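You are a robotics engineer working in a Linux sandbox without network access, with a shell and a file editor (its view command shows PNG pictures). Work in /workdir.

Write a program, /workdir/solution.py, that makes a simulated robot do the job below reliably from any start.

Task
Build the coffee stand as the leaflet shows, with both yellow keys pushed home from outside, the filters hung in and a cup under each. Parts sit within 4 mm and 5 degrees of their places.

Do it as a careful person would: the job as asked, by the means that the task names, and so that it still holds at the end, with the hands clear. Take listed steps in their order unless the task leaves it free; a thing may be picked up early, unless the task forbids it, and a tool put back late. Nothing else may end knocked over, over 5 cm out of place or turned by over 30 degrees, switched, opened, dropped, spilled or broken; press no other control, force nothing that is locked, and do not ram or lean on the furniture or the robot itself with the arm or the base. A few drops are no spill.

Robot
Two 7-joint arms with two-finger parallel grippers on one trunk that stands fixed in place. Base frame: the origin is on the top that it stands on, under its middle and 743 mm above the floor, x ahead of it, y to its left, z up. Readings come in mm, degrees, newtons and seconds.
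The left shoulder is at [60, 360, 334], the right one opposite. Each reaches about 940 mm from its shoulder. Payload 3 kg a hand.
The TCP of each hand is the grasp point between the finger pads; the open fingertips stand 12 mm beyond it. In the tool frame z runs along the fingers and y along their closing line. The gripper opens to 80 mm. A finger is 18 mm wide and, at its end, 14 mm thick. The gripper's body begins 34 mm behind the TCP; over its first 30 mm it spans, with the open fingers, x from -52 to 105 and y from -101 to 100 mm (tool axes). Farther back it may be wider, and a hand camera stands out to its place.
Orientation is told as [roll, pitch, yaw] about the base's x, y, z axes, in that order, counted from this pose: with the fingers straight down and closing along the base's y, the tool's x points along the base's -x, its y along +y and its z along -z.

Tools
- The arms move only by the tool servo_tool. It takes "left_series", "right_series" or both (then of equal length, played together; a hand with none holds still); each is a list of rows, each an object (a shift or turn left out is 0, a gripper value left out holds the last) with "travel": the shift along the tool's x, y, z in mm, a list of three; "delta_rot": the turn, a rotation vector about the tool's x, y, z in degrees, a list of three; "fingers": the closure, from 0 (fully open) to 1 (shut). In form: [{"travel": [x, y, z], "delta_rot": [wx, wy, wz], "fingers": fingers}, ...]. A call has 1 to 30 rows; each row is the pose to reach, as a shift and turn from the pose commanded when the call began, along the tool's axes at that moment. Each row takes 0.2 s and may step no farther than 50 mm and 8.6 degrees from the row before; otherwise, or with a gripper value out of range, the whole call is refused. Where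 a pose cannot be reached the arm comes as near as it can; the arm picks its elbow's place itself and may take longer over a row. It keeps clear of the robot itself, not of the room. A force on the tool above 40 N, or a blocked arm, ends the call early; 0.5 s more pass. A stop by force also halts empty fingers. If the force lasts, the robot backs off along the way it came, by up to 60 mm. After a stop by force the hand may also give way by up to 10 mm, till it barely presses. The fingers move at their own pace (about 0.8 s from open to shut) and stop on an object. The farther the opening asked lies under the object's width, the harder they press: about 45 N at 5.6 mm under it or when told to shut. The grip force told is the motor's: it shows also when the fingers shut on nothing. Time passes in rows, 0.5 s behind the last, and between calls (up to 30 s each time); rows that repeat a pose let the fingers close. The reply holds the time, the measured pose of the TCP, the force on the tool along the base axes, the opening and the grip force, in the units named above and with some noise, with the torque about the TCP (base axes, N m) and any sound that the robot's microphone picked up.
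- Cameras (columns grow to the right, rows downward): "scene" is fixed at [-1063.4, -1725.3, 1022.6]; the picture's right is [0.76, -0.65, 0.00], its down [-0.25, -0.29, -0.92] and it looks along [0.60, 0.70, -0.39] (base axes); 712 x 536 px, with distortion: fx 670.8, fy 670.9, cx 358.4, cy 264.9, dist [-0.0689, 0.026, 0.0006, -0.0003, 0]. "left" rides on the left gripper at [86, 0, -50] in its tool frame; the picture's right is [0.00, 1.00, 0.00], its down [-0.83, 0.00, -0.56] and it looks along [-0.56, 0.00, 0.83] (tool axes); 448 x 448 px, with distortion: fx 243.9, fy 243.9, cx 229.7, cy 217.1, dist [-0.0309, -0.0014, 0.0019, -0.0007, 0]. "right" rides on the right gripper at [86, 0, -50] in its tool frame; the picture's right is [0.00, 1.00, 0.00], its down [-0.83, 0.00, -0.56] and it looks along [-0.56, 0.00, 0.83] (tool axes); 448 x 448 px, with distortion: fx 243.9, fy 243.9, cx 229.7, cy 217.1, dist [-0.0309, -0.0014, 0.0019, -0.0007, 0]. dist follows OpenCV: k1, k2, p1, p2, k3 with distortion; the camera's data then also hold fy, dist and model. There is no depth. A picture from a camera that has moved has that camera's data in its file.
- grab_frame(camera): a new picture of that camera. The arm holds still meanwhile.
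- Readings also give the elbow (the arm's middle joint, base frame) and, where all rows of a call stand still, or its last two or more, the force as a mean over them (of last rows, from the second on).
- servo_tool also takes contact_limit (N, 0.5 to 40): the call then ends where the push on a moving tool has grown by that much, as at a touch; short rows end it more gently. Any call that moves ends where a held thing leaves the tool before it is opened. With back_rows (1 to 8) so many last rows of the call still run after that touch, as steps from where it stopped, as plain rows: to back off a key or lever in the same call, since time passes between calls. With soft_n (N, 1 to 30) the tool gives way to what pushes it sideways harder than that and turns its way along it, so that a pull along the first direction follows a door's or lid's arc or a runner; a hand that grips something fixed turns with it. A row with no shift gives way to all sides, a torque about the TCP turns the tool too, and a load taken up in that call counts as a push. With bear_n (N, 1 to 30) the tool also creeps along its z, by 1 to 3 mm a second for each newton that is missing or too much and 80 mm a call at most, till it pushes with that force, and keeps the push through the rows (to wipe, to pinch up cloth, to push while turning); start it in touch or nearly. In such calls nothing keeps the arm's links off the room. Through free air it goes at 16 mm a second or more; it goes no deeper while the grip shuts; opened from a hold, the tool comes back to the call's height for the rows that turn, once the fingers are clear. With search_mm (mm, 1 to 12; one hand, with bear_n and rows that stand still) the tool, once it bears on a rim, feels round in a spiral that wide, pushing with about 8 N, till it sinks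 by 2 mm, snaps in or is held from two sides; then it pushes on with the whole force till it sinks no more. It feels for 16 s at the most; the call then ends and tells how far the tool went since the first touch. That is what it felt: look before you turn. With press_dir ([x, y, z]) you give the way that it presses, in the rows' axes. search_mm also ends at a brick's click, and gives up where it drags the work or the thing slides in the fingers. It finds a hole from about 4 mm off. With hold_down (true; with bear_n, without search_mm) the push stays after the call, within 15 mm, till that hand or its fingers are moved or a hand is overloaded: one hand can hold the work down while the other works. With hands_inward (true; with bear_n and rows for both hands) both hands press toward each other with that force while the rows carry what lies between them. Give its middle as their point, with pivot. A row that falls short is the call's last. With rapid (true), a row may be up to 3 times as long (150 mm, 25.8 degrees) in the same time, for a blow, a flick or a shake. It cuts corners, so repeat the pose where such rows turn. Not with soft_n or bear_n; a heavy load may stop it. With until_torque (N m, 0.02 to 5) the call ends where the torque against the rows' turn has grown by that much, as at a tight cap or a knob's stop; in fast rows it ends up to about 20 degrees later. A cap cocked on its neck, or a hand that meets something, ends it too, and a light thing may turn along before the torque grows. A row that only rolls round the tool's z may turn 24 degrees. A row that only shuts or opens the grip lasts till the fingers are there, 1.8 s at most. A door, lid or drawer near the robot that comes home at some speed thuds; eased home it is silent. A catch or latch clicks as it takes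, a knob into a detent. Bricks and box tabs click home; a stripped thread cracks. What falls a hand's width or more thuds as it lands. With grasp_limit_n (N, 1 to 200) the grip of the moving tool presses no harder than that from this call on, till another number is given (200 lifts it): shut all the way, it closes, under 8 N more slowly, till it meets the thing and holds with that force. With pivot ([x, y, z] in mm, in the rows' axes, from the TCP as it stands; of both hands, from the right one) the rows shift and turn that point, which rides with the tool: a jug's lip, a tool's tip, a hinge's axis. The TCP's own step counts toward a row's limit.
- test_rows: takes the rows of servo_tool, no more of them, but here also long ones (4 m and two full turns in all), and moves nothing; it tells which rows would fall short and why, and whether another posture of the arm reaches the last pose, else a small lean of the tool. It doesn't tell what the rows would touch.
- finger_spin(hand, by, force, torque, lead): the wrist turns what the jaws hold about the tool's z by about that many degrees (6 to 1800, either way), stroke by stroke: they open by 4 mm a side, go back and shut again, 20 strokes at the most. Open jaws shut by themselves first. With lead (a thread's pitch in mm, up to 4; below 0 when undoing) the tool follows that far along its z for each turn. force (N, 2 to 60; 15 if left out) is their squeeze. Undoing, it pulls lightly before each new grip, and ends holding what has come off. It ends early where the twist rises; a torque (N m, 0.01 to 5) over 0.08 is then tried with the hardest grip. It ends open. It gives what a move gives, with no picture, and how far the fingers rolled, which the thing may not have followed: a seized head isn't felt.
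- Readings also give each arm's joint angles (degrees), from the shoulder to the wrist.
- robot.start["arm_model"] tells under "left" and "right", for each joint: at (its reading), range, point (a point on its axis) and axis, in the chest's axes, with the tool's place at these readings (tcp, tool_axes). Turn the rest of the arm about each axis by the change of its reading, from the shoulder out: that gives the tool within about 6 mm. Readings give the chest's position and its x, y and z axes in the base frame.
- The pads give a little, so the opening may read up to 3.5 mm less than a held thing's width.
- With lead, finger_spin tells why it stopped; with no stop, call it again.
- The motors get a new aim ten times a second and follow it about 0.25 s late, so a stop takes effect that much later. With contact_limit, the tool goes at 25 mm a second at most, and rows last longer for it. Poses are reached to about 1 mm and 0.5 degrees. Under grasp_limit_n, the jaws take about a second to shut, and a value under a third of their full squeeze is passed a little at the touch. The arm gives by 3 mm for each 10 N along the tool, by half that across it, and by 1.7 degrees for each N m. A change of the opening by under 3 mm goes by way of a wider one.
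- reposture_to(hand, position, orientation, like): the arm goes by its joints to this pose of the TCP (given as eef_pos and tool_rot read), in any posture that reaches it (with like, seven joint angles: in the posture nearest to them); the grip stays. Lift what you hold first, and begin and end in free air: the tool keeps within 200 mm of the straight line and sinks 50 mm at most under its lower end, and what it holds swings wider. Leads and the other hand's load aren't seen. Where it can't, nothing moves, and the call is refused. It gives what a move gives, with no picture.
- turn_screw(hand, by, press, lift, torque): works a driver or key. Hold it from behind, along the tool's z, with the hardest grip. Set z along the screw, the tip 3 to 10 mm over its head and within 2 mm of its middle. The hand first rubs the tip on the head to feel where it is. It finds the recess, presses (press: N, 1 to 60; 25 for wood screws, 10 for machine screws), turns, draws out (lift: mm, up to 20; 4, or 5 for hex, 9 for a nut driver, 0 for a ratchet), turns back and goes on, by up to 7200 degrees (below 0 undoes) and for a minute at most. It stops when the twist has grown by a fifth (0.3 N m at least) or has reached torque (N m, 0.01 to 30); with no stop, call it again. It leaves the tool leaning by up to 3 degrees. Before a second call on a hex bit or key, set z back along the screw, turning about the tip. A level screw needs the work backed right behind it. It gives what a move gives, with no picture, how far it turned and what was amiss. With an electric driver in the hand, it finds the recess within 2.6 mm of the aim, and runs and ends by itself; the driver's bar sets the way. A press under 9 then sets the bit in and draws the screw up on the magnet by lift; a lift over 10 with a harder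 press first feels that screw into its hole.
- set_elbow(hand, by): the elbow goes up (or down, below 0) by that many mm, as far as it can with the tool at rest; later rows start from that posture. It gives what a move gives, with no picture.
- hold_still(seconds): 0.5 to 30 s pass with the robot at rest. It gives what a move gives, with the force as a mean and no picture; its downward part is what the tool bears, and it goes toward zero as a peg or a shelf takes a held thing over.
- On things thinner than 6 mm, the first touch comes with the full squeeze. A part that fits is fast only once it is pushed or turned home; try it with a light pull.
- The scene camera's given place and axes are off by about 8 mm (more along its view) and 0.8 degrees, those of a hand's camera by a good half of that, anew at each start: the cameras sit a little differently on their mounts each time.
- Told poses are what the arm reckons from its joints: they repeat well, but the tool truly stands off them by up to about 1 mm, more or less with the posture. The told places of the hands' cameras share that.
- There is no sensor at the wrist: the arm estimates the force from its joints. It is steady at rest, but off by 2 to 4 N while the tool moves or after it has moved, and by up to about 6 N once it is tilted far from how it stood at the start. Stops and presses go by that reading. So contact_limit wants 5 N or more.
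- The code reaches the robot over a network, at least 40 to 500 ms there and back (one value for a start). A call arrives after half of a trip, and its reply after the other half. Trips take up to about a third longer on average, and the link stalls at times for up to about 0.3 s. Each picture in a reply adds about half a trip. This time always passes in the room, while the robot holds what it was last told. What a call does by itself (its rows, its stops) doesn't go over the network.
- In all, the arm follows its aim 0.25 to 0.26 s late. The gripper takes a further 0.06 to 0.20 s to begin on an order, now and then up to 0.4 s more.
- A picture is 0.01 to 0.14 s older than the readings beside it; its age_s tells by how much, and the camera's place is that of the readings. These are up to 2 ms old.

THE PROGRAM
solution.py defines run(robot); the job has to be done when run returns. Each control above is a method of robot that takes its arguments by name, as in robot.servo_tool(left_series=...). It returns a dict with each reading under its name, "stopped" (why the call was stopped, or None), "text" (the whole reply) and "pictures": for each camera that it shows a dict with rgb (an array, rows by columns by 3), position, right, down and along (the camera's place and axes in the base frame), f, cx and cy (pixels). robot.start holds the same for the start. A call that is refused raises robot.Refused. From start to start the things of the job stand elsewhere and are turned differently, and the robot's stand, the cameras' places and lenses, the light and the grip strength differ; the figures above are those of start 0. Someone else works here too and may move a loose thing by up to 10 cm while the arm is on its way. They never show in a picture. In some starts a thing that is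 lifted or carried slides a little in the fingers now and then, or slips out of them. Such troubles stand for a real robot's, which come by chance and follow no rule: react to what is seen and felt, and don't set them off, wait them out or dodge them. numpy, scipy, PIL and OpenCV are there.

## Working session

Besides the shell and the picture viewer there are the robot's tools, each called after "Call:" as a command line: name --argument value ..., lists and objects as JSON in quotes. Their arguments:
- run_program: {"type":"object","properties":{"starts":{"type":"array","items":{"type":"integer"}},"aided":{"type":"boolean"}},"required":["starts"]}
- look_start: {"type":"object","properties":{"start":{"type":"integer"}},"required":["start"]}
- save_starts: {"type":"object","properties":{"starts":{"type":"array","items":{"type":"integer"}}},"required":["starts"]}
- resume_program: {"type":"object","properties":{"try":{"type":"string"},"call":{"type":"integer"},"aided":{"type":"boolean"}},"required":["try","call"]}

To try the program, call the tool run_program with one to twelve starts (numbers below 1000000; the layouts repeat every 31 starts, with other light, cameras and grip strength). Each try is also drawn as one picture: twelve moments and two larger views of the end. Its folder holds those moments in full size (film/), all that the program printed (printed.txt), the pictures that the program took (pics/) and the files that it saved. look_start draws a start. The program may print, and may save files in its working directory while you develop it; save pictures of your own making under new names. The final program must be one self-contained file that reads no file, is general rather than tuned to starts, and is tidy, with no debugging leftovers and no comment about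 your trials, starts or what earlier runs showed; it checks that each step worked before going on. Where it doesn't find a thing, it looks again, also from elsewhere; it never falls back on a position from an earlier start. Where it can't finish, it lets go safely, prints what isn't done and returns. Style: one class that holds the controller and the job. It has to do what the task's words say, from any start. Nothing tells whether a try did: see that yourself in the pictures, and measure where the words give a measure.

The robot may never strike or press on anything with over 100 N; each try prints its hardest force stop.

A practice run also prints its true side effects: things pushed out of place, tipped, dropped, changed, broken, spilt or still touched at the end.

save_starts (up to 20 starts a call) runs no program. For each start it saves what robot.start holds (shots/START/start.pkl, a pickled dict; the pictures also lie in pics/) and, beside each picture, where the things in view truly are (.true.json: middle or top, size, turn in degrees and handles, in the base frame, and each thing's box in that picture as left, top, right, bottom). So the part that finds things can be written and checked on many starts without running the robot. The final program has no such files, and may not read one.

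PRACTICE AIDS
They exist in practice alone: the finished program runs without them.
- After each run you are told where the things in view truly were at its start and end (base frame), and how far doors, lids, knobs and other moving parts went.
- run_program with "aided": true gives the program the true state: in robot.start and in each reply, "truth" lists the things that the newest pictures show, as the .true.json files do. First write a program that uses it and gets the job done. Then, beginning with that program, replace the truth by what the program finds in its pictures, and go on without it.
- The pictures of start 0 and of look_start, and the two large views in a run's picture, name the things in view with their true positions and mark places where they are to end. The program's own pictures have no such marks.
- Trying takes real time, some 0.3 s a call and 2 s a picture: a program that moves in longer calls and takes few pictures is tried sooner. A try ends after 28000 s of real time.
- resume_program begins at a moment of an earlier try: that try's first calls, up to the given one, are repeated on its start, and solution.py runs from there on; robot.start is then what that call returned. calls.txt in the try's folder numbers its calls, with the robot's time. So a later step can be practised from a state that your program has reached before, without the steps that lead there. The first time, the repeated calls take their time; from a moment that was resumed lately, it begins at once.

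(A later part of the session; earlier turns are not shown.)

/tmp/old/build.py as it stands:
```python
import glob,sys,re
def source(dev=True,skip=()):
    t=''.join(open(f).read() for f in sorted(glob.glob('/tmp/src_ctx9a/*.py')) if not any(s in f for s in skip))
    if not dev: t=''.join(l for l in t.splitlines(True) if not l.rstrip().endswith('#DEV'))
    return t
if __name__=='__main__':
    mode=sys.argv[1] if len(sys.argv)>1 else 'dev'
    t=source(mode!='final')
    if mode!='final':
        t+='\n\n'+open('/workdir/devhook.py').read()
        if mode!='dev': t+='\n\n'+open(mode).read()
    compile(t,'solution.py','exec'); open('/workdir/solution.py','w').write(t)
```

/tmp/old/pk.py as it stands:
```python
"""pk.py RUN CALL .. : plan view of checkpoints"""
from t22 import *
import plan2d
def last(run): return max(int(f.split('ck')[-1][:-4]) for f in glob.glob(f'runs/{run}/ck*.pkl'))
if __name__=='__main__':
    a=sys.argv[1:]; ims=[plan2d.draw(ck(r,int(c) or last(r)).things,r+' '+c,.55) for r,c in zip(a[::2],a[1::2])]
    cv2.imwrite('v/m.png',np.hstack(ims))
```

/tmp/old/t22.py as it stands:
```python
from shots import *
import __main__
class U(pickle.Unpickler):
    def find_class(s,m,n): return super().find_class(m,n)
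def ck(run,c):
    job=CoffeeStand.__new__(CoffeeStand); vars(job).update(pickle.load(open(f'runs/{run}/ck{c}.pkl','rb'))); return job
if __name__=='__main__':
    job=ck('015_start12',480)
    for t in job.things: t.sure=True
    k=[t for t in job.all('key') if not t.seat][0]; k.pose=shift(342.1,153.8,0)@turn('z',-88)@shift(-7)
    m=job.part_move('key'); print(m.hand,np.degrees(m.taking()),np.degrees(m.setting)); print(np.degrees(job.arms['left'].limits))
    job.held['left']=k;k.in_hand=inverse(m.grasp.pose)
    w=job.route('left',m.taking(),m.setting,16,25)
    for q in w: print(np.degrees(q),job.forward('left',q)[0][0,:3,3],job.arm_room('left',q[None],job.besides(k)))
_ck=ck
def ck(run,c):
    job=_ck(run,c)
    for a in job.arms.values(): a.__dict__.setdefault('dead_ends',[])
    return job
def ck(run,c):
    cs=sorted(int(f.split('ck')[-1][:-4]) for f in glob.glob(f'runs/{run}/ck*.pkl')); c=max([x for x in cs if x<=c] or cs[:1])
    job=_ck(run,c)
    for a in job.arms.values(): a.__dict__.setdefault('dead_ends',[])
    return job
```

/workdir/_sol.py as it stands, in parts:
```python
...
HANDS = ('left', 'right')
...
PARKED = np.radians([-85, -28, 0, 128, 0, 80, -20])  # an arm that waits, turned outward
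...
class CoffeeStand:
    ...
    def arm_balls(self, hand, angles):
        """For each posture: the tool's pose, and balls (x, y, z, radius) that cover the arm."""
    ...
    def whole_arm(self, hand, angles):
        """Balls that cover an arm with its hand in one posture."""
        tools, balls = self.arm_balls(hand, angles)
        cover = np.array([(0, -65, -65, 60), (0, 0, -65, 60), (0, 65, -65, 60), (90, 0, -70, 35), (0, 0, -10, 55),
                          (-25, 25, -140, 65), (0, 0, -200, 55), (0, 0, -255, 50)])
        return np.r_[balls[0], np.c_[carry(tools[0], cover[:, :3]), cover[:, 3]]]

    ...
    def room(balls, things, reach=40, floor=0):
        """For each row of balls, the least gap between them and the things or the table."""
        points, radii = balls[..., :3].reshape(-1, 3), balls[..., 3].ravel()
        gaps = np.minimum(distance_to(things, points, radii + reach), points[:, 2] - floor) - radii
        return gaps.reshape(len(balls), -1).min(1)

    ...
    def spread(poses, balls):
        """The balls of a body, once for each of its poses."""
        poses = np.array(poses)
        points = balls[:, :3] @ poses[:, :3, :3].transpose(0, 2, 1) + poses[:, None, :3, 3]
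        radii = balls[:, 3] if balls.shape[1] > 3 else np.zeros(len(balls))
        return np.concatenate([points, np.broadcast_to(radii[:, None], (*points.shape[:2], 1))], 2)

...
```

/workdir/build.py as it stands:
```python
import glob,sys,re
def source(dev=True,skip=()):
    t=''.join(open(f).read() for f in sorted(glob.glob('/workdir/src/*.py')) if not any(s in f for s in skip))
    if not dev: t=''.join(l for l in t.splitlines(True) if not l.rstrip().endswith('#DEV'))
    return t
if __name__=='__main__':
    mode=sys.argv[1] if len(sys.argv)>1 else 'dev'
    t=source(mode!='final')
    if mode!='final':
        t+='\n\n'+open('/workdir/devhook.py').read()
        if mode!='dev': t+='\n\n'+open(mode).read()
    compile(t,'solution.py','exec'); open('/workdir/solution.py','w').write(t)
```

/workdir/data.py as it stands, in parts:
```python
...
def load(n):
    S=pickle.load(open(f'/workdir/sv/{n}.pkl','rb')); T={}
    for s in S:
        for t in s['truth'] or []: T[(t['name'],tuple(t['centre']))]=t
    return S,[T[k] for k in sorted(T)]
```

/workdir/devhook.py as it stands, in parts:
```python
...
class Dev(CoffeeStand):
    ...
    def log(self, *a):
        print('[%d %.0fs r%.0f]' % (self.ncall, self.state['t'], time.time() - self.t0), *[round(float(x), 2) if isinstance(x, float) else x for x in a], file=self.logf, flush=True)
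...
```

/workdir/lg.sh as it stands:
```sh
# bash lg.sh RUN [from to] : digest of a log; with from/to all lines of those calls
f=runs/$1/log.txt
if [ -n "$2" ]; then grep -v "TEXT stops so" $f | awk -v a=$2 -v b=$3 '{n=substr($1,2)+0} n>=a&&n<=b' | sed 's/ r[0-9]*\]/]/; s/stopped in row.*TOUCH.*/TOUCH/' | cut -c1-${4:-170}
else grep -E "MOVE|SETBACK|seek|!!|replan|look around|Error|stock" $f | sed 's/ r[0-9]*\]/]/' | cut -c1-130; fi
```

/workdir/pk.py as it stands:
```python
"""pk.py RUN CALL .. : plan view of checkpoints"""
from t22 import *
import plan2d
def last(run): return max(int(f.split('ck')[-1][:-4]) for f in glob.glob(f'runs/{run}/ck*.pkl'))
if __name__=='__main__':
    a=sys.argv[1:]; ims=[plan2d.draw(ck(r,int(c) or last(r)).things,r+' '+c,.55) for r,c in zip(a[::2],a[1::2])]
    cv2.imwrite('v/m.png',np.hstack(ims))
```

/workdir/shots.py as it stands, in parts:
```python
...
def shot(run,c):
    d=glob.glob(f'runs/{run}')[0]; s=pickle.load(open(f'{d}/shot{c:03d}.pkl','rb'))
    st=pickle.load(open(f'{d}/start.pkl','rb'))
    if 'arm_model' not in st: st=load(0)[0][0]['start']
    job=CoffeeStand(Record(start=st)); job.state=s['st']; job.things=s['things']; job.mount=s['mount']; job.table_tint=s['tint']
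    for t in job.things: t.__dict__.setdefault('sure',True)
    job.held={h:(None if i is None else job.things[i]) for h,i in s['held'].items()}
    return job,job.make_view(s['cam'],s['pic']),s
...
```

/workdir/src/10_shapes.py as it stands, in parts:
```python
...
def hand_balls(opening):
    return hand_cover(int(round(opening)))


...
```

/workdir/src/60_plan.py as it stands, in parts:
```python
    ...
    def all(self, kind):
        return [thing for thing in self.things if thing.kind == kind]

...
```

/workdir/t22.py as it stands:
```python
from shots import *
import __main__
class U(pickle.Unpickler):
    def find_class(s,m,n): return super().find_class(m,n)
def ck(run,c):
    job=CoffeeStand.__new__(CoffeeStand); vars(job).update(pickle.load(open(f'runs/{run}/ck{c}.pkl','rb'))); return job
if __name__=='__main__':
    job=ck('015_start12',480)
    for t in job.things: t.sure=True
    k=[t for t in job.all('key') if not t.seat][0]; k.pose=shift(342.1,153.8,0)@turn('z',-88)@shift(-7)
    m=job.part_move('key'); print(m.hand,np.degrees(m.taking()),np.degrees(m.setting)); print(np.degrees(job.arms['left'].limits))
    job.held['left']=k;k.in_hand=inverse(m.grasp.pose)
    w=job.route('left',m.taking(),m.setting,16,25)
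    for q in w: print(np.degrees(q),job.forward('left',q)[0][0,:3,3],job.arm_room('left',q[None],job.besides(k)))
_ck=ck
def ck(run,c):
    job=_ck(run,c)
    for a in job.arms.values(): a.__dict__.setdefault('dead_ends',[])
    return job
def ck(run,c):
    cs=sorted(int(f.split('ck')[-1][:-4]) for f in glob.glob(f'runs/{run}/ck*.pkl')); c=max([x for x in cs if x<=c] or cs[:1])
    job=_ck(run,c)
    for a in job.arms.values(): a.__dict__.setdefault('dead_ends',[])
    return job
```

```bash
cd /workdir; grep -h 'REFUSED' runs/02[01]_*/log.txt runs/019_*/log.txt | sed 's/ r[0-9]*\]/]/' | cut -c1-200 | wc -l; cat > t53.py <<'E'
from pk import *
import re,glob
for f in sorted(glob.glob('runs/019_*/log.txt')+glob.glob('runs/02*/log.txt')):
    run=f.split('/')[1]; seen=set(); job=None
    for l in open(f):
        if 'REFUSED' in l and 'reposture' in l:
            n=int(l[1:].split()[0]); a=re.findall(r'\[([^\[\]]*)\]',l)
            h='left' if 'reposture_to left' in l else 'right'
            q0,q=(np.radians(np.array(x.split(),float)) for x in a[-3:-1])
            key=(h,tuple(np.round(q,1)))
            if key in seen: continue
            seen.add(key)
            cks=sorted(int(re.findall(r'ck(\d+)',x)[0]) for x in glob.glob(f'runs/{run}/ck*.pkl'))
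            job=ck(run,max(c for c in cks if c<=n)); job=job[0] if isinstance(job,tuple) else job
            out=[]
            for qq in (q,):
                tools,balls=job.arm_balls(h,qq[None]); other=job.whole_arm(HANDS[h=='left'],PARKED)
                outer=np.concatenate([balls[:,8:],job.spread(tools,hand_balls(80)[::12])],1)
                def gaps(a,b):
                    ap=np.linalg.norm(a[:,:,None,:3]-b[:,None,:,:3],axis=3); g=(ap-a[:,:,None,3]-b[:,None,:,3])[0]; i=np.unravel_index(g.argmin(),g.shape); return int(g.min()),int(i[0]),int(i[1])
                out+=['oth',gaps(np.concatenate([balls,outer],1),other[None]),'self',gaps(outer[:,6:],balls[:,:5]),'trunk',int(job.room(outer,job.all('trunk'),200,-1000)[0]),'things',int(job.room(balls[:,6:],[t for t in job.things if t.kind!='trunk'],200)[0])]
            print(run,n,h[0],np.degrees(q).round().astype(int),tools[0,:3,3].round(),*out)
E
python3 t53.py
```

```text
69
020_start31 450 l [  68   31   15  109  -16   69 -135] [ 157. -160.  106.] oth (49, 16, 2) self (351, 2, 4) trunk 30 things 101
020_start45 362 r [ 73  39  -1  95 -38  54 -62] [335. 257. 122.] oth (50, 16, 0) self (360, 2, 4) trunk 83 things 128
020_start45 393 l [  17   -3    5  128  -79   10 -113] [610.  84. 383.] oth (391, 6, 5) self (268, 2, 2) trunk 200 things 130
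020_start45 394 l [  18   -2    8  123  -79   14 -110] [617.  49. 417.] oth (386, 6, 5) self (287, 2, 2) trunk 200 things 156
020_start45 396 l [ -5  -7  28 121 -86  -4 -89] [585.  19. 487.] oth (380, 6, 5) self (282, 2, 0) trunk 200 things 187
020_start45 398 l [  7   5  35 116 -87   0 -93] [ 496. -143.  427.] oth (265, 41, 1) self (300, 2, 0) trunk 200 things 200
020_start45 399 l [-17  -7  58 117 -76 -10 -42] [ 448. -158.  518.] oth (213, 27, 7) self (279, 2, 0) trunk 200 things 200
020_start45 400 l [-11  -5  53 115 -65 -15 -43] [ 441. -173.  565.] oth (206, 27, 7) self (296, 2, 0) trunk 200 things 200
020_start45 401 l [ -9  -7  56 115 -67 -10 -38] [ 400. -201.  558.] oth (157, 27, 7) self (293, 2, 0) trunk 200 things 200
020_start45 402 l [-15 -17  56 116 -95  -9 -35] [ 411. -156.  532.] oth (167, 45, 7) self (286, 2, 0) trunk 200 things 200
020_start45 403 l [ 17  -2  31  99 -74  19 -72] [ 505. -165.  661.] oth (209, 27, 7) self (344, 2, 4) trunk 200 things 200
020_start45 404 l [ 11   8  34 107 -70  25 -65] [ 576. -126.  466.] oth (305, 16, 5) self (332, 2, 4) trunk 200 things 200
020_start45 405 l [ 13  12  35  96 -68  33 -66] [ 602. -142.  525.] oth (289, 16, 7) self (349, 2, 4) trunk 200 things 200
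020_start45 407 l [   0    5   41  118  -92   -6 -102] [ 474. -137.  411.] oth (248, 41, 1) self (286, 2, 0) trunk 200 things 187
020_start45 409 l [ -9  -3  44 103 -99 -11 -86] [ 510. -118.  603.] oth (248, 67, 7) self (337, 2, 4) trunk 200 things 200
020_start45 411 l [ -29    6   60  114  -99    3 -122] [594. -36. 444.] oth (391, 67, 1) self (294, 2, 0) trunk 200 things 164
020_start45 414 l [  32   28   11  120  -68    5 -113] [ 476. -122.  136.] oth (274, 45, 1) self (300, 2, 3) trunk 200 things 69
020_start45 415 l [ 26   6  26 106 -37  -6 -66] [ 459. -235.  590.] oth (194, 27, 7) self (345, 2, 4) trunk 200 things 200
020_start45 416 l [ 24   0  22 104 -44  -7 -68] [ 479. -186.  669.] oth (223, 27, 7) self (345, 2, 4) trunk 200 things 200
020_start47 1723 l [-39  26 102 110 -21 114 -30] [334.  62. 395.] oth (212, 16, 5) self (253, 66, 0) trunk 200 things 200
020_start47 1725 l [-54  18  94 114 -30 100 -23] [470. 171. 349.] oth (342, 16, 5) self (272, 23, 0) trunk 200 things 200
021_start36 487 l [ 57  44  14  51   0 117  88] [ 307. -224.  340.] oth (73, 16, 7) self (351, 31, 4) trunk 141 things 200
021_start36 489 l [ 56  28  -1  77 -28 150  58] [381.  45. 437.] oth (174, 12, 5) self (275, 82, 4) trunk 200 things 200
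021_start36 490 l [ 56  24   8  85 -31 137  59] [360.   7. 401.] oth (110, 16, 4) self (301, 86, 4) trunk 200 things 200
021_start36 491 l [ 46  41  10  49 -14 131  67] [454. -75. 392.] oth (199, 12, 7) self (325, 31, 4) trunk 200 things 200
021_start45 682 r [-68  37 103 130 -36 117 -83] [ 378. -286.  300.] oth (399, 16, 5) self (163, 18, 1) trunk 200 things 200
021_start49 411 l [  13  -10    2  138 -108   -4 -110] [536. 132. 339.] oth (405, 6, 5) self (226, 2, 1) trunk 187 things 200
021_start49 412 l [  14   -2    5  128 -110    0 -105] [582.  93. 347.] oth (393, 6, 5) self (270, 2, 2) trunk 200 things 200
021_start49 413 l [  14    0    0  126 -114    7 -114] [630. 159. 344.] oth (398, 6, 5) self (280, 2, 2) trunk 200 things 200
021_start49 418 l [  -8  -19   33  142  -73   13 -117] [534. 104. 374.] oth (367, 6, 5) self (169, 2, 0) trunk 172 things 158
021_start49 420 l [ -10  -10   34  132  -76   14 -116] [585.  86. 395.] oth (372, 6, 5) self (221, 2, 0) trunk 200 things 169
021_start49 424 l [ -30   -3   14  136  -95   20 -121] [608. 505. 297.] oth (434, 6, 5) self (222, 2, 0) trunk 190 things 200
021_start49 425 l [  10  -20   21  141  -74   11 -113] [500.  44. 412.] oth (356, 27, 5) self (186, 2, 0) trunk 175 things 171
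021_start49 426 l [  10  -28   19  149  -71   10 -117] [474.  83. 406.] oth (363, 27, 5) self (145, 2, 0) trunk 148 things 176
021_start49 427 l [   9  -30   17  149  -70   10 -120] [485. 105. 426.] oth (377, 27, 5) self (147, 2, 0) trunk 148 things 189
021_start49 428 l [   5  -26   16  145  -79    7 -120] [515. 122. 430.] oth (401, 10, 5) self (169, 2, 0) trunk 159 things 200
021_start49 429 l [  12  -40   18  154  -67   15 -121] [447. 113. 450.] oth (350, 27, 5) self (119, 2, 0) trunk 130 things 200
021_start49 430 l [ -2 -22  12 150 -75  13 -90] [540. 243. 351.] oth (395, 6, 5) self (146, 2, 0) trunk 142 things 199
021_start49 431 l [ -2 -32  11 158 -76  13 -90] [498. 263. 357.] oth (399, 6, 5) self (102, 2, 0) trunk 106 things 200
021_start49 432 l [ -17    3   -9  125 -105   -7 -103] [636. 520. 331.] oth (454, 0, 5) self (280, 2, 2) trunk 200 things 200
021_start53 374 r [ 73  42  -5  94 -40  41 -76] [365. 283. 108.] oth (79, 16, 0) self (361, 2, 4) trunk 110 things 31
021_start53 924 r [  33   73 -123  166   50  100 -111] [  91. -580.  232.] oth (399, 5, 5) self (22, 44, 0) trunk 84 things 154
021_start57 187 r [ 76  48  -7  85 -42  43 -78] [367. 321. 105.] oth (60, 16, 0) self (371, 2, 4) trunk 85 things 172
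021_start60 567 r [ 78  42 -13  91 -58  36  53] [404. 315. 161.] oth (96, 15, 0) self (359, 2, 4) trunk 139 things 39
```

```bash
cd /workdir; for s in 47 36 61 ; do echo == $s; grep -A12 'MOVE key .* pinch' runs/021_start$s/log.txt | grep -v 'repos\|truth' | cut -c1-150 | grep 'op 3[0-9]\|pinch'; grep 'key level\|key short' runs/021_start$s/log.txt; grep -A1 'sits key' runs/021_start$s/log.txt | tail -5 | cut -c1-200; done
```

```text
== 47
[393 642s r1289] MOVE key right pinch cost 0.2 w 34
[404 666s r1345]   servo r  [318.1 129.9 238. ] F [-1.3  1.4  0.5] op 33.3 
[407 671s r1352] MOVE key left pinch cost 0.2 w 34
[417 697s r1401]   servo l  [ 318.2 -139.4  237.6] F [-1.4 -0.1 -0.9] op 33.3 
[311 530s r1013] key level 0.02 short 0.48
[355 590s r1151] key level -2.77 short 5.58
[389 638s r1280] key level -0.78 short 0.53
[709 1242s r2386] sits key True 1.1 1.9
[709 1242s r2386]     truth [([317.0, 122.0, 225.0], 88.0, 0), ([318.0, -132.0, 225.0], -88.0, 0)] [([318.0, -5.0, 15.0], -90.0)] mine [([317.3, 120.3, 224.3], -92), ([317.7, -130.5, 225.0], 90)]
--
[709 1242s r2387] sits key True 1.2 1.8
[709 1242s r2387]     truth [([317.0, 122.0, 225.0], 88.0, 0), ([318.0, -132.0, 225.0], -88.0, 0)] [([318.0, -5.0, 15.0], -90.0)] mine [([317.5, 119.5, 225.0], -90), ([317.7, -131.5, 224.2], 92)]
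== 36
[447 702s r1433] MOVE key right pinch cost 0.2 w 34
[454 716s r1462]   servo r  [319.5 125.1 237.8] F [-0.2  0.3  1.5] op 33.2 
[457 720s r1472] MOVE key left pinch cost 0.2 w 34
[468 745s r1525]   servo l  [ 319.1 -145.4  238.3] F [-1.7  1.9  1.4] op 33.2 
[356 572s r1092] key level 0.69 short 18.88
[359 576s r1100] key short again 8.83
[397 632s r1240] key level 0.43 short 0.55
[443 699s r1420] key level -1.23 short 0.7
[733 1155s r2314] sits key True 1.5 0.6
[733 1155s r2314]     truth [([318.0, 117.0, 225.0], 90.0, 0), ([318.0, -135.0, 225.0], -90.0, 0)] [([319.0, -10.0, 15.0], -90.0)] mine [([318.5, 116.2, 223.9], -90), ([318.7, -135.1, 225.0], 90)]
--
[733 1155s r2315] sits key True 1.1 1.6
[733 1155s r2315]     truth [([318.0, 117.0, 225.0], 90.0, 0), ([318.0, -135.0, 225.0], -90.0, 0)] [([319.0, -10.0, 15.0], -90.0)] mine [([318.6, 114.9, 225.0], -90), ([318.5, -134.2, 224.2], 89)]
== 61
[381 608s r1171] MOVE key left pinch cost 0.6 w 34
[392 632s r1219]   servo l  [356.1  49.9 237.8] F [-0.9  0.   0.4] op 33.3 
[395 636s r1225] MOVE key left pinch cost 0.6 w 34
[400 648s r1254]   servo l  [ 354.9 -220.3  237.2] F [-0.5  1.1 -0.4] op 33.3 
[348 562s r1069] key level -1.8 short 0.41
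[377 604s r1162] key level 0.19 short 0.64
[498 802s r1650] sits key True 1.2 0.6
[498 802s r1650]     truth [([355.0, -210.0, 225.0], -90.0, 0), ([355.0, 40.0, 225.0], 90.0, 0)] [([355.0, -85.0, 15.0], -90.0)] mine [([354.7, 39.5, 223.9], -90), ([354.4, -210.4, 225.0], 90)]
--
[498 802s r1651] sits key True 1.6 0.4
[498 802s r1651]     truth [([355.0, -210.0, 225.0], -90.0, 0), ([355.0, 40.0, 225.0], 90.0, 0)] [([355.0, -85.0, 15.0], -90.0)] mine [([354.6, 39.6, 225.0], -90), ([355.0, -209.3, 223.9], 90)]
```

```bash
cd /workdir; cat devhook.py | head -120; bash lg.sh 021_start47 400 425 170 | grep -v 'repos'
```

```text
# ---- dev only
import sys, time, pickle, os, traceback, json, warnings
np.set_printoptions(precision=1, suppress=True, linewidth=200)
LIMIT = 1500
class Dev(CoffeeStand):
    def __init__(self, robot):
        self.logf = open('log.txt', 'w'); self.t0 = time.time(); self.ncall = 0; self.truth = robot.start.get('truth')
        if robot.start.get('t', 1) > 0.01:
            d, c = [l.split() for l in open('/workdir/resume.txt') if l.split()[0].split('start')[1].split('_')[0] == str(start_no())][-1]
            vars(self).update(pickle.load(open('/workdir/runs/%s/ck%s.pkl' % (d, c), 'rb')))
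            self.robot = robot; self.resumed = True; self.state = dict(self.state, **robot.start)
        else:
            self.resumed = False
            super().__init__(robot)
    def checkpoint(self):
        d = {k: v for k, v in vars(self).items() if k not in ('robot', 'logf', 't0', 'resumed')}
        d['state'] = {k: v for k, v in self.state.items() if k != 'pictures'}
        pickle.dump(d, open('ck%d.pkl' % self.ncall, 'wb')); self.log('CHECKPOINT', self.ncall)
    def log(self, *a):
        print('[%d %.0fs r%.0f]' % (self.ncall, self.state['t'], time.time() - self.t0), *[round(float(x), 2) if isinstance(x, float) else x for x in a], file=self.logf, flush=True)
    def note(self, *a):
        self.log(*a)
        if a[0] in ('set', 'seek', 'sits') and self.truth:
            key = dict(filter='cloth', board='board', base='base').get(a[1], a[1])
            self.log('    truth', [(t['centre'], t['yaw'], t.get('tilt')) for t in self.truth if key in t['name']], [(t['centre'], t['yaw']) for t in self.truth if 'base' in t['name']], 'mine', [(self.middle(t).round(1).tolist(), round(heading(t.pose))) for t in self.all(a[1])])
    def act(self, control, **k):
        self.ncall += 1
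        if self.ncall > LIMIT: raise SystemExit('DEV LIMIT')
        h = k.get('hand') or ('left' if 'left_series' in k else 'right')
        try:
            r = super().act(control, **k)
        except self.robot.Refused as e:
            self.log(' ', control, h, 'REFUSED', e, np.degrees(self.joints(h)).round(), np.round(k.get('like', 0)), np.round(k.get('position', 0))); raise
        s = self.state
        extra = ' '.join('%s=%s' % (a[:6], b) for a, b in k.items() if a not in ('hand', 'left_series', 'right_series', 'position', 'orientation', 'like', 'press_dir'))
        if control == 'reposture_to': extra = 'dq=%.0f' % np.abs(np.array(k['like']) - s[h + '_joint angles']).max()
        snd = [l for l in s['text'].splitlines() if 'sound' in l.lower() or 'heard' in l.lower() or 'micro' in l.lower()]
        self.log(' ', control[:5], h[0], extra, np.array(s[h + '_eef_pos']), 'F', np.array(s[h + '_contact_force']), 'op', s[h + '_opening'], ('TOUCH' if 'as much as was asked' in (r or '') else (r or '')[:110]), *snd)
        odd = [l for l in s['text'].splitlines() if not l.startswith(('t:', 'left', 'right', 'chest', 'stopped', 'stops so'))]
        if odd: self.log('     TEXT', ' | '.join(odd)[:400])
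        return r
    def look(self, hand):
        self.ncall += 1
        r = self.robot.grab_frame(camera=hand); self.truth = r.get('truth')
        shot = dict(cam=hand, pic=r['pictures'][hand], st={k: v for k, v in self.state.items() if k != 'pictures'}, truth=r.get('truth'), call=self.ncall,
                    things=[Record(**vars(t)) for t in self.things], mount=dict(self.mount), tint=dict(self.table_tint), held={h: next((i for i, t in enumerate(self.things) if t is self.held[h]), None) for h in HANDS})
        pickle.dump(shot, open('shot%03d.pkl' % self.ncall, 'wb'))
        self.log('  look', hand[0])
        return self.make_view(hand, r['pictures'][hand])
    def load_world(self, n):
        self.things, self.mount, self.table_tint, self.top = pickle.load(open('/workdir/sv/full%d.pkl' % n, 'rb'))
        self.things = [part(t.kind, t.pose) for t in self.things]
def start_no():
    return int(os.getcwd().split('start')[-1].split('_')[0])
def run(robot):
    job = Dev(robot)
    pickle.dump({k: v for k, v in robot.start.items() if k != 'pictures'}, open('start.pkl', 'wb'))
    try:
        main(job)
    except (Exception, SystemExit):
        job.log(traceback.format_exc()); print(traceback.format_exc()[-400:])
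def main(job):
    job.build()
[401 657s]   look r
[401 657s] stand [('ba', 0.74, 66), ('bo', 0.68, 269), ('cu', 0.52, 36), ('up', 0.62, 50), ('up', 0.27, 24), ('cu', 0.48, 21)] [0.3 0.3] 0.1
[402 659s]   servo r  [318.4 129.6 277.2] F [-0.7  1.3  1.6] op 68.0 
[403 661s]   servo r contac=7 [318.1 129.8 237.8] F [-0.9  1.   0.1] op 68.0 
[404 666s]   servo r  [318.1 129.9 238. ] F [-1.3  1.4  0.5] op 33.3 
[405 668s]   servo r  [318.  129.9 237.9] F [-1.1  1.2  0.7] op 68.3 
[406 670s]   servo r  [318.  130.8 262.7] F [-1.5  1.3 -0.9] op 68.3 
[407 671s]   servo r  [317.2 129.2 327.6] F [-1.1  1.1  0.9] op 68.3 
[407 671s] CHECKPOINT 407
[407 671s] MOVE key left pinch cost 0.2 w 34
[410 679s]   servo l  [ 95.  763.4 459.5] F [-0.7  1.  -1.5] op 67.7 
[414 687s]   look l
[414 687s] stand [('ba', 0.35, 57), ('bo', 0.66, 254), ('cu', 0.19, 14), ('up', 0.17, 3), ('up', 0.62, 69), ('cu', 0.58, 40)] [0.3 0.5] 0.1
[415 689s]   servo l  [ 318.1 -141.2  276.9] F [ 0.8  1.6 -1.5] op 67.7 
[416 692s]   servo l contac=7 [ 318.4 -139.3  237.9] F [-0.3  0.9 -1.1] op 67.7 
[417 697s]   servo l  [ 318.2 -139.4  237.6] F [-1.4 -0.1 -0.9] op 33.3 
[418 698s]   servo l  [ 318.2 -139.4  237.5] F [-1.5  0.3 -1.3] op 68.3 
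[419 700s]   servo l  [ 318.4 -139.6  262.7] F [-1.7  1.9 -2.8] op 68.3 
[420 701s]   servo l  [ 318.3 -139.6  327.8] F [-0.4  1.  -0.7] op 68.3 
[420 701s] CHECKPOINT 420
[420 701s] MOVE filter right to -1 False [317.7 -57.5 214. ] cost 5.1 w 13.5
[424 733s]   servo r  [  95.9 -763.4  459.5] F [-0.8 -0.7  0.5] op 30.3 
```

```bash
cd /workdir; cat > t54.py <<'E'
import pickle,glob,sys,re
from dev import *
import __main__
for run in sys.argv[1:]:
    last=None
    for f in sorted(glob.glob(f'runs/{run}/shot*.pkl'),key=lambda f:int(re.findall(r'shot(\d+)',f)[0])):
        s=pickle.load(open(f,'rb')); tr=s['truth'] or []
        k=sorted((tuple(t['centre']),t['yaw'],t['tilt']) for t in tr if 'key' in t['name'] and t['centre'][2]>200)
        u=sorted((tuple(t['centre']),t['tilt']) for t in tr if ('upright' in t['name'] and t['centre'][2]>100) or 'board' in t['name'])
        if k and (k,u)!=last: print(run,s['call'],k,u)
        last=(k,u) if k else last
E
python3 t54.py 021_start47 021_start36 | cut -c1-230
```

```text
021_start47 304 [((317.0, 162.0, 275.0), 90.0, 0)] [((317.0, 120.0, 124.0), 0), ((318.0, -130.0, 124.0), 0), ((318.0, -5.0, 207.0), 0)]
021_start47 307 [((317.0, 164.0, 227.0), 90.0, 0)] [((317.0, 120.0, 124.0), 0), ((318.0, -130.0, 124.0), 0), ((318.0, -5.0, 207.0), 0)]
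021_start47 315 [((317.0, 122.0, 225.0), 90.0, 0)] [((317.0, 120.0, 124.0), 0), ((318.0, -130.0, 124.0), 0), ((318.0, -5.0, 207.0), 0)]
021_start47 348 [((317.0, -172.0, 276.0), -90.0, 0), ((317.0, 122.0, 225.0), 90.0, 0)] [((317.0, 120.0, 124.0), 0), ((318.0, -130.0, 124.0), 0), ((318.0, -5.0, 207.0), 0)]
021_start47 351 [((317.0, 122.0, 225.0), 90.0, 0), ((318.0, -171.0, 228.0), -90.0, 1)] [((317.0, 120.0, 124.0), 0), ((318.0, -130.0, 124.0), 0), ((318.0, -5.0, 207.0), 0)]
021_start47 359 [((317.0, 122.0, 225.0), 90.0, 0), ((318.0, -149.0, 225.0), -90.0, 0)] [((317.0, 120.0, 124.0), 0), ((318.0, -130.0, 124.0), 0), ((318.0, -5.0, 207.0), 0)]
021_start47 382 [((317.0, 122.0, 225.0), 90.0, 0), ((318.0, -172.0, 275.0), -90.0, 0)] [((317.0, 120.0, 124.0), 0), ((318.0, -130.0, 124.0), 0), ((318.0, -5.0, 207.0), 0)]
021_start47 385 [((317.0, 122.0, 225.0), 90.0, 0), ((318.0, -173.0, 227.0), -90.0, 0)] [((317.0, 120.0, 124.0), 0), ((318.0, -130.0, 124.0), 0), ((318.0, -5.0, 207.0), 0)]
021_start47 393 [((317.0, -137.0, 225.0), -90.0, 0), ((317.0, 122.0, 225.0), 90.0, 0)] [((317.0, 120.0, 124.0), 0), ((318.0, -130.0, 124.0), 0), ((318.0, -4.0, 207.0), 0)]
021_start47 414 [((317.0, -137.0, 225.0), -90.0, 0), ((317.0, 120.0, 225.0), 90.0, 0)] [((317.0, 120.0, 124.0), 0), ((318.0, -130.0, 124.0), 0), ((318.0, -5.0, 207.0), 0)]
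021_start47 426 [((317.0, -130.0, 225.0), -90.0, 0), ((317.0, 120.0, 225.0), 90.0, 0)] [((317.0, 120.0, 124.0), 0), ((318.0, -129.0, 124.0), 0), ((318.0, -4.0, 207.0), 0)]
021_start47 631 [((318.0, -130.0, 225.0), -91.0, 0), ((318.0, 120.0, 225.0), 90.0, 0)] [((317.0, 120.0, 124.0), 0), ((318.0, -129.0, 124.0), 0), ((318.0, -5.0, 207.0), 0)]
021_start47 635 [((317.0, 122.0, 225.0), 88.0, 0), ((318.0, -132.0, 225.0), -88.0, 0)] [((317.0, -5.0, 207.0), 0), ((317.0, 120.0, 124.0), 0), ((318.0, -130.0, 124.0), 0)]
021_start36 349 [((319.0, -177.0, 266.0), -90.0, 0)] [((318.0, -135.0, 124.0), 0), ((319.0, -11.0, 207.0), 0), ((319.0, 115.0, 124.0), 0)]
021_start36 352 [((318.0, -178.0, 226.0), -89.0, 10)] [((318.0, -135.0, 124.0), 0), ((319.0, -11.0, 207.0), 0), ((319.0, 115.0, 124.0), 0)]
021_start36 363 [((318.0, -168.0, 225.0), -90.0, 11)] [((318.0, -135.0, 124.0), 0), ((319.0, -10.0, 207.0), 0), ((319.0, 115.0, 124.0), 0)]
021_start36 390 [((319.0, -177.0, 275.0), -90.0, 1)] [((318.0, -135.0, 124.0), 0), ((319.0, -10.0, 207.0), 0), ((319.0, 115.0, 124.0), 0)]
021_start36 393 [((317.0, -178.0, 227.0), -90.0, 0)] [((318.0, -135.0, 124.0), 0), ((319.0, -10.0, 207.0), 0), ((319.0, 115.0, 124.0), 0)]
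021_start36 401 [((318.0, -136.0, 225.0), -90.0, 0)] [((318.0, -135.0, 124.0), 0), ((319.0, -10.0, 207.0), 0), ((319.0, 115.0, 124.0), 0)]
021_start36 436 [((318.0, -136.0, 225.0), -90.0, 0), ((319.0, 155.0, 275.0), 90.0, 0)] [((318.0, -135.0, 124.0), 0), ((319.0, -10.0, 207.0), 0), ((319.0, 115.0, 124.0), 0)]
021_start36 439 [((318.0, -136.0, 225.0), -90.0, 0), ((318.0, 158.0, 230.0), 90.0, 1)] [((318.0, -135.0, 124.0), 0), ((319.0, -10.0, 207.0), 0), ((319.0, 115.0, 124.0), 0)]
021_start36 447 [((318.0, -136.0, 225.0), -90.0, 0), ((318.0, 116.0, 225.0), 91.0, 0)] [((318.0, -135.0, 124.0), 0), ((319.0, -10.0, 207.0), 0), ((319.0, 115.0, 124.0), 0)]
021_start36 465 [((318.0, -136.0, 225.0), -90.0, 0), ((318.0, 115.0, 225.0), 90.0, 0)] [((318.0, -135.0, 124.0), 0), ((319.0, -10.0, 207.0), 0), ((319.0, 115.0, 124.0), 0)]
021_start36 476 [((318.0, -135.0, 225.0), -90.0, 0), ((318.0, 115.0, 225.0), 90.0, 0)] [((318.0, -135.0, 124.0), 0), ((319.0, -10.0, 207.0), 0), ((319.0, 115.0, 124.0), 0)]
021_start36 576 [((318.0, -130.0, 225.0), -90.0, 0), ((318.0, 121.0, 225.0), 90.0, 0)] [((318.0, -132.0, 124.0), 2), ((319.0, -5.0, 207.0), 0), ((319.0, 118.0, 124.0), 2)]
021_start36 621 [((318.0, -135.0, 225.0), -90.0, 0), ((318.0, 117.0, 225.0), 90.0, 0)] [((318.0, -135.0, 124.0), 0), ((318.0, -9.0, 207.0), 0), ((318.0, 115.0, 124.0), 0)]
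```

```bash
cd /workdir; f(){ bash lg.sh $1 $2 $3 190 | grep -v 'CHECKP\|look [lr]' ; }; f 021_start47 602 640; echo; f 021_start36 556 622
```

```text
[602 1075s] confirm filter 0.86 302 [2.4 0.4]
[602 1075s] set filter True [2.4 0.4]
[602 1075s]     truth [([289.0, 48.0, 179.0], 180.0, 0), ([195.0, -695.0, 17.0], -1.0, 72)] [([317.0, -5.0, 15.0], -90.0)] mine [([284.6, 46.4, 178.6], -180), ([194.9, -695.8, 17.6], -1)]
[602 1075s] MOVE filter right to -1 False [317.7 -57.5 214. ] cost 6.2 w 13.5
[603 1085s]   servo r  [ 126.6 -740.   104.1] F [-0.5  1.6  1.3] op 29.6 
[604 1086s]   repos r dq=0 [ 127.  -740.1  174.7] F [-2.2  0.6  0.3] op 29.6 
[605 1088s]   repos r dq=4 [ 171.3 -700.1  125.4] F [-0.4  1.   1. ] op 29.6 
[606 1089s]   repos r dq=10 [ 273.1 -644.   102.3] F [-0.9  0.4 -0.4] op 29.6 
[608 1090s]   servo r  [ 273.9 -689.   108. ] F [-0.7  1.1  1.7] op 29.6 
[610 1091s]   servo r  [ 273.1 -643.7  102. ] F [-0.3  0.5 -0.6] op 29.6 
[610 1091s] confirm filter 0.73 779 [1.  1.2]
[611 1093s]   servo r  [ 256.4 -650.2   57.4] F [-1.4  0.9  0.7] op 29.6 
[612 1095s]   servo r contac=7 [ 244.3 -655.4   19.6] F [-0.8  1.6  0.1] op 29.6 
[613 1096s]   servo r  [ 244.2 -655.3   19.5] F [0.2 1.4 0.6] op 12.6 
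[614 1098s]   servo r contac=25 [ 244.3 -655.4   30. ] F [-1.   0.9  0.5] op 12.6 
[615 1100s]   servo r  [ 243.5 -654.9  127. ] F [-1.   0.4 -0.8] op 12.6 
[616 1102s]   repos r dq=1 [ 426.6 -386.9  244.7] F [-1.4  0.8  0.4] op 12.6 
[617 1104s]   repos r dq=1 [247.2 -86.8 409. ] F [-1.  -1.2  0.5] op 12.6 
[618 1105s]   repos r dq=2 [247.6 -87.4 349. ] F [-2.   0.3  1.6] op 12.6 
[619 1105s] confirm filter 0.47 493 [2.8 3.1]
[619 1105s] !! in-hand search 0.47 [0. 0.]
[619 1105s] stand [('ba', 0.0, 0), ('bo', 0.0, 0)] [0. 0.] 0.0
[620 1108s]   servo r  [247.7 -87.4 348.7] F [-3.   0.7  1. ] op 12.6 
[621 1110s]   servo r  [247.5 -87.3 284.4] F [-0.4  0.3 -0.9] op 12.6 
[622 1110s] confirm filter 0.53 476 [4.3 7.5]
[622 1110s] stand [('ba', 0.0, 0), ('bo', 0.0, 2)] [ 0. -0.] 0.0
[623 1111s]   servo r  [247.5 -87.6 284.3] F [-0.2  0.  -0.8] op 12.6 
[624 1114s]   servo r contac=6 [247.5 -86.4 236.8] F [-1.5 -0.9  1. ] op 12.6 TOUCH
[624 1114s] sink short [0 0] 12.7
[625 1115s]   servo r  [248.4 -87.  242.9] F [-1.1 -0.1 -0.2] op 12.6 
[626 1116s]   servo r  [247.1 -85.5 242.7] F [-1.6  0.5  0.1] op 12.6 
[627 1117s]   servo r contac=6 [247.3 -84.6 223.5] F [-3.3 -1.   1.2] op 12.6 TOUCH
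[627 1117s] sink short [2.2 0. ] -0.44
[628 1119s]   servo r  [247.3 -84.6 223.5] F [-2.5 -1.3  0. ] op 29.6 
[629 1120s]   servo r  [237.5 -63.7 234.3] F [-1.2  0.1 -0.6] op 29.6 
[630 1121s]   servo r  [213.9 -12.  263.5] F [-3.  -0.7 -0.9] op 29.6 
[631 1121s] stand [('ba', 0.0, 0), ('bo', 0.81, 94)] [1. 0.] 0.1
[631 1121s] confirm filter 0.51 358 [0.9 0.5]
[631 1121s] sits filter False 0.0 0.0
[631 1121s]     truth [([290.0, 52.0, 179.0], 170.0, 0), ([289.0, -69.0, 179.0], -154.0, 0)] [([317.0, -5.0, 15.0], -90.0)] mine [([284.6, 46.4, 178.6], -180), ([288.8, -71.4, 178.7], -155)]
[631 1121s] set filter False [0. 0.]
[631 1121s]     truth [([290.0, 52.0, 179.0], 170.0, 0), ([289.0, -69.0, 179.0], -154.0, 0)] [([317.0, -5.0, 15.0], -90.0)] mine [([284.6, 46.4, 178.6], -180), ([287.8, -71.5, 178.6], -155)]
[632 1123s]   servo r  [213.8 -12.2 263. ] F [-3.  -1.1 -0.8] op 79.9 
[633 1128s]   repos r dq=4 [ 426.9 -287.   711.6] F [-2.   0.5  0.7] op 79.9 
[634 1129s]   repos r dq=2 [401.2 -50.1 359.6] F [0.  1.4 0.4] op 79.9 
[636 1131s]   repos r dq=1 [244.3  17.5 369.1] F [-1.3 -0.6  0.1] op 79.9 
[638 1133s]   repos r dq=0 [ 266.5 -127.3  385. ] F [-3.  -0.4 -0.3] op 79.9 
[639 1133s] stand [('ba', 0.57, 92), ('bo', 0.79, 479)] [-0.1 -0.1] 0.0
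[639 1133s] confirm filter 0.68 615 [4.9 7.3]
[639 1133s] sits filter True 5.6 7.3
[639 1133s]     truth [([287.0, 50.0, 179.0], 180.0, 0), ([291.0, -67.0, 179.0], -162.0, 0)] [([318.0, -5.0, 15.0], -90.0)] mine [([284.6, 46.4, 178.6], -180), ([291.6, -67.5, 178.9], -162)]
[639 1133s] seek filter True [287.8 -71.5 178.6] [-0.  0.  1.] 0.68 True
[639 1133s]     truth [([287.0, 50.0, 179.0], 180.0, 0), ([291.0, -67.0, 179.0], -162.0, 0)] [([318.0, -5.0, 15.0], -90.0)] mine [([284.6, 46.4, 178.6], -180), ([287.8, -71.5, 178.6], -155)]
[639 1133s] MOVE filter left to -1 True [317.7 -57.5 214. ] cost 1.1 w 13.5
[640 1138s]   repos r dq=1 [ 399.3 -331.4  414. ] F [-1.8  1.8 -0.6] op 79.9 

[556 897s]   servo r  [ 313.8 -751.8  231.1] F [ 0.1 -0.8  1.7] op 30.4 
[557 899s]   repos r dq=4 [ 379.4 -734.7  203. ] F [-1.8  0.3  0.5] op 30.4 
[558 900s]   repos r dq=1 [ 440.7 -708.5  170.2] F [-1.4  0.  -0.1] op 30.4 
[559 902s]   repos r dq=0 [ 497.9 -674.2  136.3] F [-1.3 -0.3  1.1] op 30.4 
[560 904s]   repos r dq=1 [ 548.7 -633.2  102. ] F [ 0.  -0.8 -0.1] op 30.4 
[562 905s]   servo r  [ 505.3 -621.4  107.1] F [-0.6 -0.9  1.8] op 30.4 
[564 906s]   servo r  [ 549.8 -633.2  101.6] F [-0.2 -0.5 -0.2] op 30.4 
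[564 906s] confirm filter 0.73 729 [1.1 3.2]
[565 908s]   servo r  [ 547.3 -614.3   60.7] F [-1.1 -1.2 -1.7] op 30.4 
[566 910s]   servo r contac=7 [ 546.9 -601.6   22.1] F [-1.5 -2.3 -0.6] op 30.4 
[567 911s]   servo r  [ 546.8 -601.7   22.1] F [-1.4 -2.2 -0.4] op 12.6 
[568 912s]   servo r contac=25 [ 546.3 -601.3   31.7] F [-0.6 -1.1 -0.4] op 12.6 
[569 914s]   servo r  [ 546.6 -601.4  130.8] F [-0.6 -1.6 -0.9] op 12.6 
[570 915s]   repos r dq=0 [ 547.5 -600.7  201.7] F [ 1.3 -0.3 -0.3] op 12.6 
[571 917s]   repos r dq=13 [ 583.9 -220.3  286.1] F [ 2.2 -0.9 -0.8] op 12.6 
[572 919s]   repos r dq=1 [394.   39.6 349.1] F [ 2.2 -0.6 -1.7] op 12.6 
[573 919s] confirm filter 0.46 478 [4.5 3.2]
[573 919s] !! in-hand search 0.64 [21.  10.8]
[573 919s] stand [('ba', 0.0, 0), ('bo', 0.0, 0)] [0. 0.] 0.0
[574 922s]   servo r  [394.7  46.  341.8] F [ 1.  -0.7  0.6] op 12.6 
[575 924s]   servo r  [395.1  46.  277.7] F [ 1.5 -1.4  0. ] op 12.6 
[576 924s] confirm filter 0.61 319 [0.5 0.6]
[576 924s] stand [('ba', 0.0, 0), ('bo', 0.0, 0)] [0. 0.] 0.0
[577 925s]   servo r  [393.   47.1 279. ] F [ 1.4 -1.5  0.2] op 12.6 
[578 926s]   servo r contac=6 [393.2  47.  277.6] F [ 1.3 -0.3  1.7] op 12.6 TOUCH
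[578 926s] sink short [0 0] 59.48
[579 927s]   servo r  [393.2  46.7 283.9] F [ 1.6 -0.6 -0.5] op 12.6 
[580 928s]   servo r  [393.8  48.1 283.9] F [ 1.3 -0.3 -0.3] op 12.6 
[581 929s]   servo r contac=6 [394.2  47.6 277. ] F [ 1.5 -1.4  3. ] op 12.6 TOUCH
[581 929s] sink short [2.2 0. ] 58.94
[582 930s]   servo r  [394.3  47.5 283. ] F [ 1.7 -0.9 -0.1] op 12.6 
[583 931s]   servo r  [391.7  47.7 282.9] F [ 3.2 -0.8  0.8] op 12.6 
[584 932s]   servo r contac=6 [391.9  47.5 278.1] F [ 0.8 -1.4  1. ] op 12.6 TOUCH
[584 932s] sink short [1.1 1.9] 59.68
[585 933s]   servo r  [391.3  47.3 284.1] F [ 2.3 -1.1 -1. ] op 12.6 
[586 934s]   servo r  [392.   45.3 283.8] F [ 2.4 -1.2 -1.5] op 12.6 
[587 935s]   servo r contac=6 [392.1  45.4 277.9] F [ 2.7 -2.5  1.3] op 12.6 TOUCH
[587 935s] sink short [-1.1  1.9] 59.93
[588 936s]   servo r  [392.1  45.  283.4] F [ 1.5 -3.2  0.4] op 12.6 
[589 937s]   servo r  [393.2  44.2 284. ] F [ 1.7 -2.4  0.4] op 12.6 
[590 938s]   servo r contac=6 [393.7  43.8 277.8] F [ 2.  -2.   0.3] op 12.6 TOUCH
[590 938s] sink short [-2.2  0. ] 59.72
[591 939s]   servo r  [393.5  45.1 284.1] F [ 2.4 -1.1 -0.5] op 12.6 
[592 940s]   servo r  [395.7  44.8 284. ] F [ 2.7 -1.  -0.1] op 12.6 
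[593 941s]   servo r contac=6 [396.4  44.3 274.3] F [ 3.  -0.3  0. ] op 12.6 TOUCH
[593 941s] sink short [-1.1 -1.9] 56.14
[594 942s]   servo r  [396.2  44.4 280.1] F [ 2.8 -0.1  0.3] op 12.6 
[595 943s]   servo r  [395.4  47.6 279.5] F [ 2.3 -0.8  0.6] op 12.6 
[596 944s]   servo r contac=6 [395.9  46.8 273.8] F [ 3.7 -0.5  1.8] op 12.6 TOUCH
[596 944s] sink short [ 1.1 -1.9] 55.4
[597 945s]   servo r  [394.9  47.4 280.6] F [ 3.1 -1.2 -0.7] op 12.6 
[598 946s]   servo r  [392.8  49.7 280.2] F [ 2.5 -0.7 -0.8] op 12.6 
[599 947s]   servo r contac=6 [392.7  49.1 278.2] F [ 3.2 -2.1  1.2] op 12.6 TOUCH
[599 947s] sink short [3.4 1.9] 60.21
[600 948s]   servo r  [392.4  49.1 283.7] F [ 2.7 -1.  -0.1] op 12.6 
[601 949s]   servo r  [389.9  46.1 283.6] F [ 2.6 -1.1  0. ] op 12.6 
[602 950s]   servo r contac=6 [390.   45.8 278.5] F [ 2.  -2.7  0.5] op 12.6 TOUCH
[602 950s] sink short [0.  3.9] 60.59
[603 951s]   servo r  [390.1  46.1 284.5] F [ 1.2 -1.9 -0.5] op 12.6 
[604 952s]   servo r  [391.7  43.1 284.1] F [ 1.5 -1.2 -0.9] op 12.6 
[605 953s]   servo r contac=6 [392.1  43.  276.7] F [ 2.  -1.4  1.7] op 12.6 TOUCH
[605 953s] sink short [-3.4  1.9] 58.7
[606 954s]   servo r  [391.8  42.6 282.3] F [ 1.4 -1.4 -0.7] op 12.6 
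[607 955s]   servo r  [395.6  43.5 283. ] F [ 1.1 -1.2  0.3] op 12.6 
[608 956s]   servo r contac=6 [396.   43.1 276.6] F [ 1.6 -2.2 -0.5] op 12.6 TOUCH
[608 956s] sink short [-3.4 -2. ] 58.41
[609 958s]   servo r  [396.1  42.8 282.1] F [ 1.3 -1.  -0.7] op 12.6 
[610 958s]   servo r  [397.6  46.1 281.5] F [ 1.7 -0.7 -0.1] op 12.6 
[611 960s]   servo r contac=6 [398.   46.2 269.3] F [ 2.6 -1.6  0.6] op 12.6 TOUCH
[611 960s] sink short [-0.  -3.9] 50.96
[612 961s]   servo r  [397.1  45.9 275.1] F [ 2.8 -1.9 -0.3] op 12.6 
[613 962s]   servo r  [396.6  49.8 275.1] F [ 3.2 -3.3  0.7] op 12.6 
[614 963s]   servo r contac=6 [396.2  49.3 272.6] F [ 5.3 -2.9 -0.1] op 12.6 TOUCH
[614 963s] sink short [ 3.4 -2. ] 54.5
[615 963s]   servo r  [395.9  49.5 277.3] F [ 3.5 -1.8 -1.2] op 12.6 
[616 965s]   servo r  [394.1  39.5 349.8] F [ 2.2 -0.8  0.9] op 12.6 
[616 965s] SETBACK holding the filter does not go in
[617 970s]   repos r dq=2 [393.9  39.2 409.9] F [ 2.2 -2.1 -0.5] op 12.6 
[618 972s]   repos r dq=7 [404.4 146.9 356.7] F [ 0.  -1.7  0.1] op 12.6 
[619 974s]   repos r dq=3 [417.3 233.5 254.6] F [-0.3 -0.7  1.6] op 12.6 
[620 976s]   repos r dq=2 [426.2 299.8 127.1] F [-1.5 -0.8  1.6] op 12.6 
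[621 976s] confirm filter 0.28 320 [2.4 1.4]
[621 976s] !! in-hand search 0.28 [0. 0.]
[622 979s]   servo r  [426.2 299.6 126.9] F [-0.9  0.   1.5] op 12.6 
```

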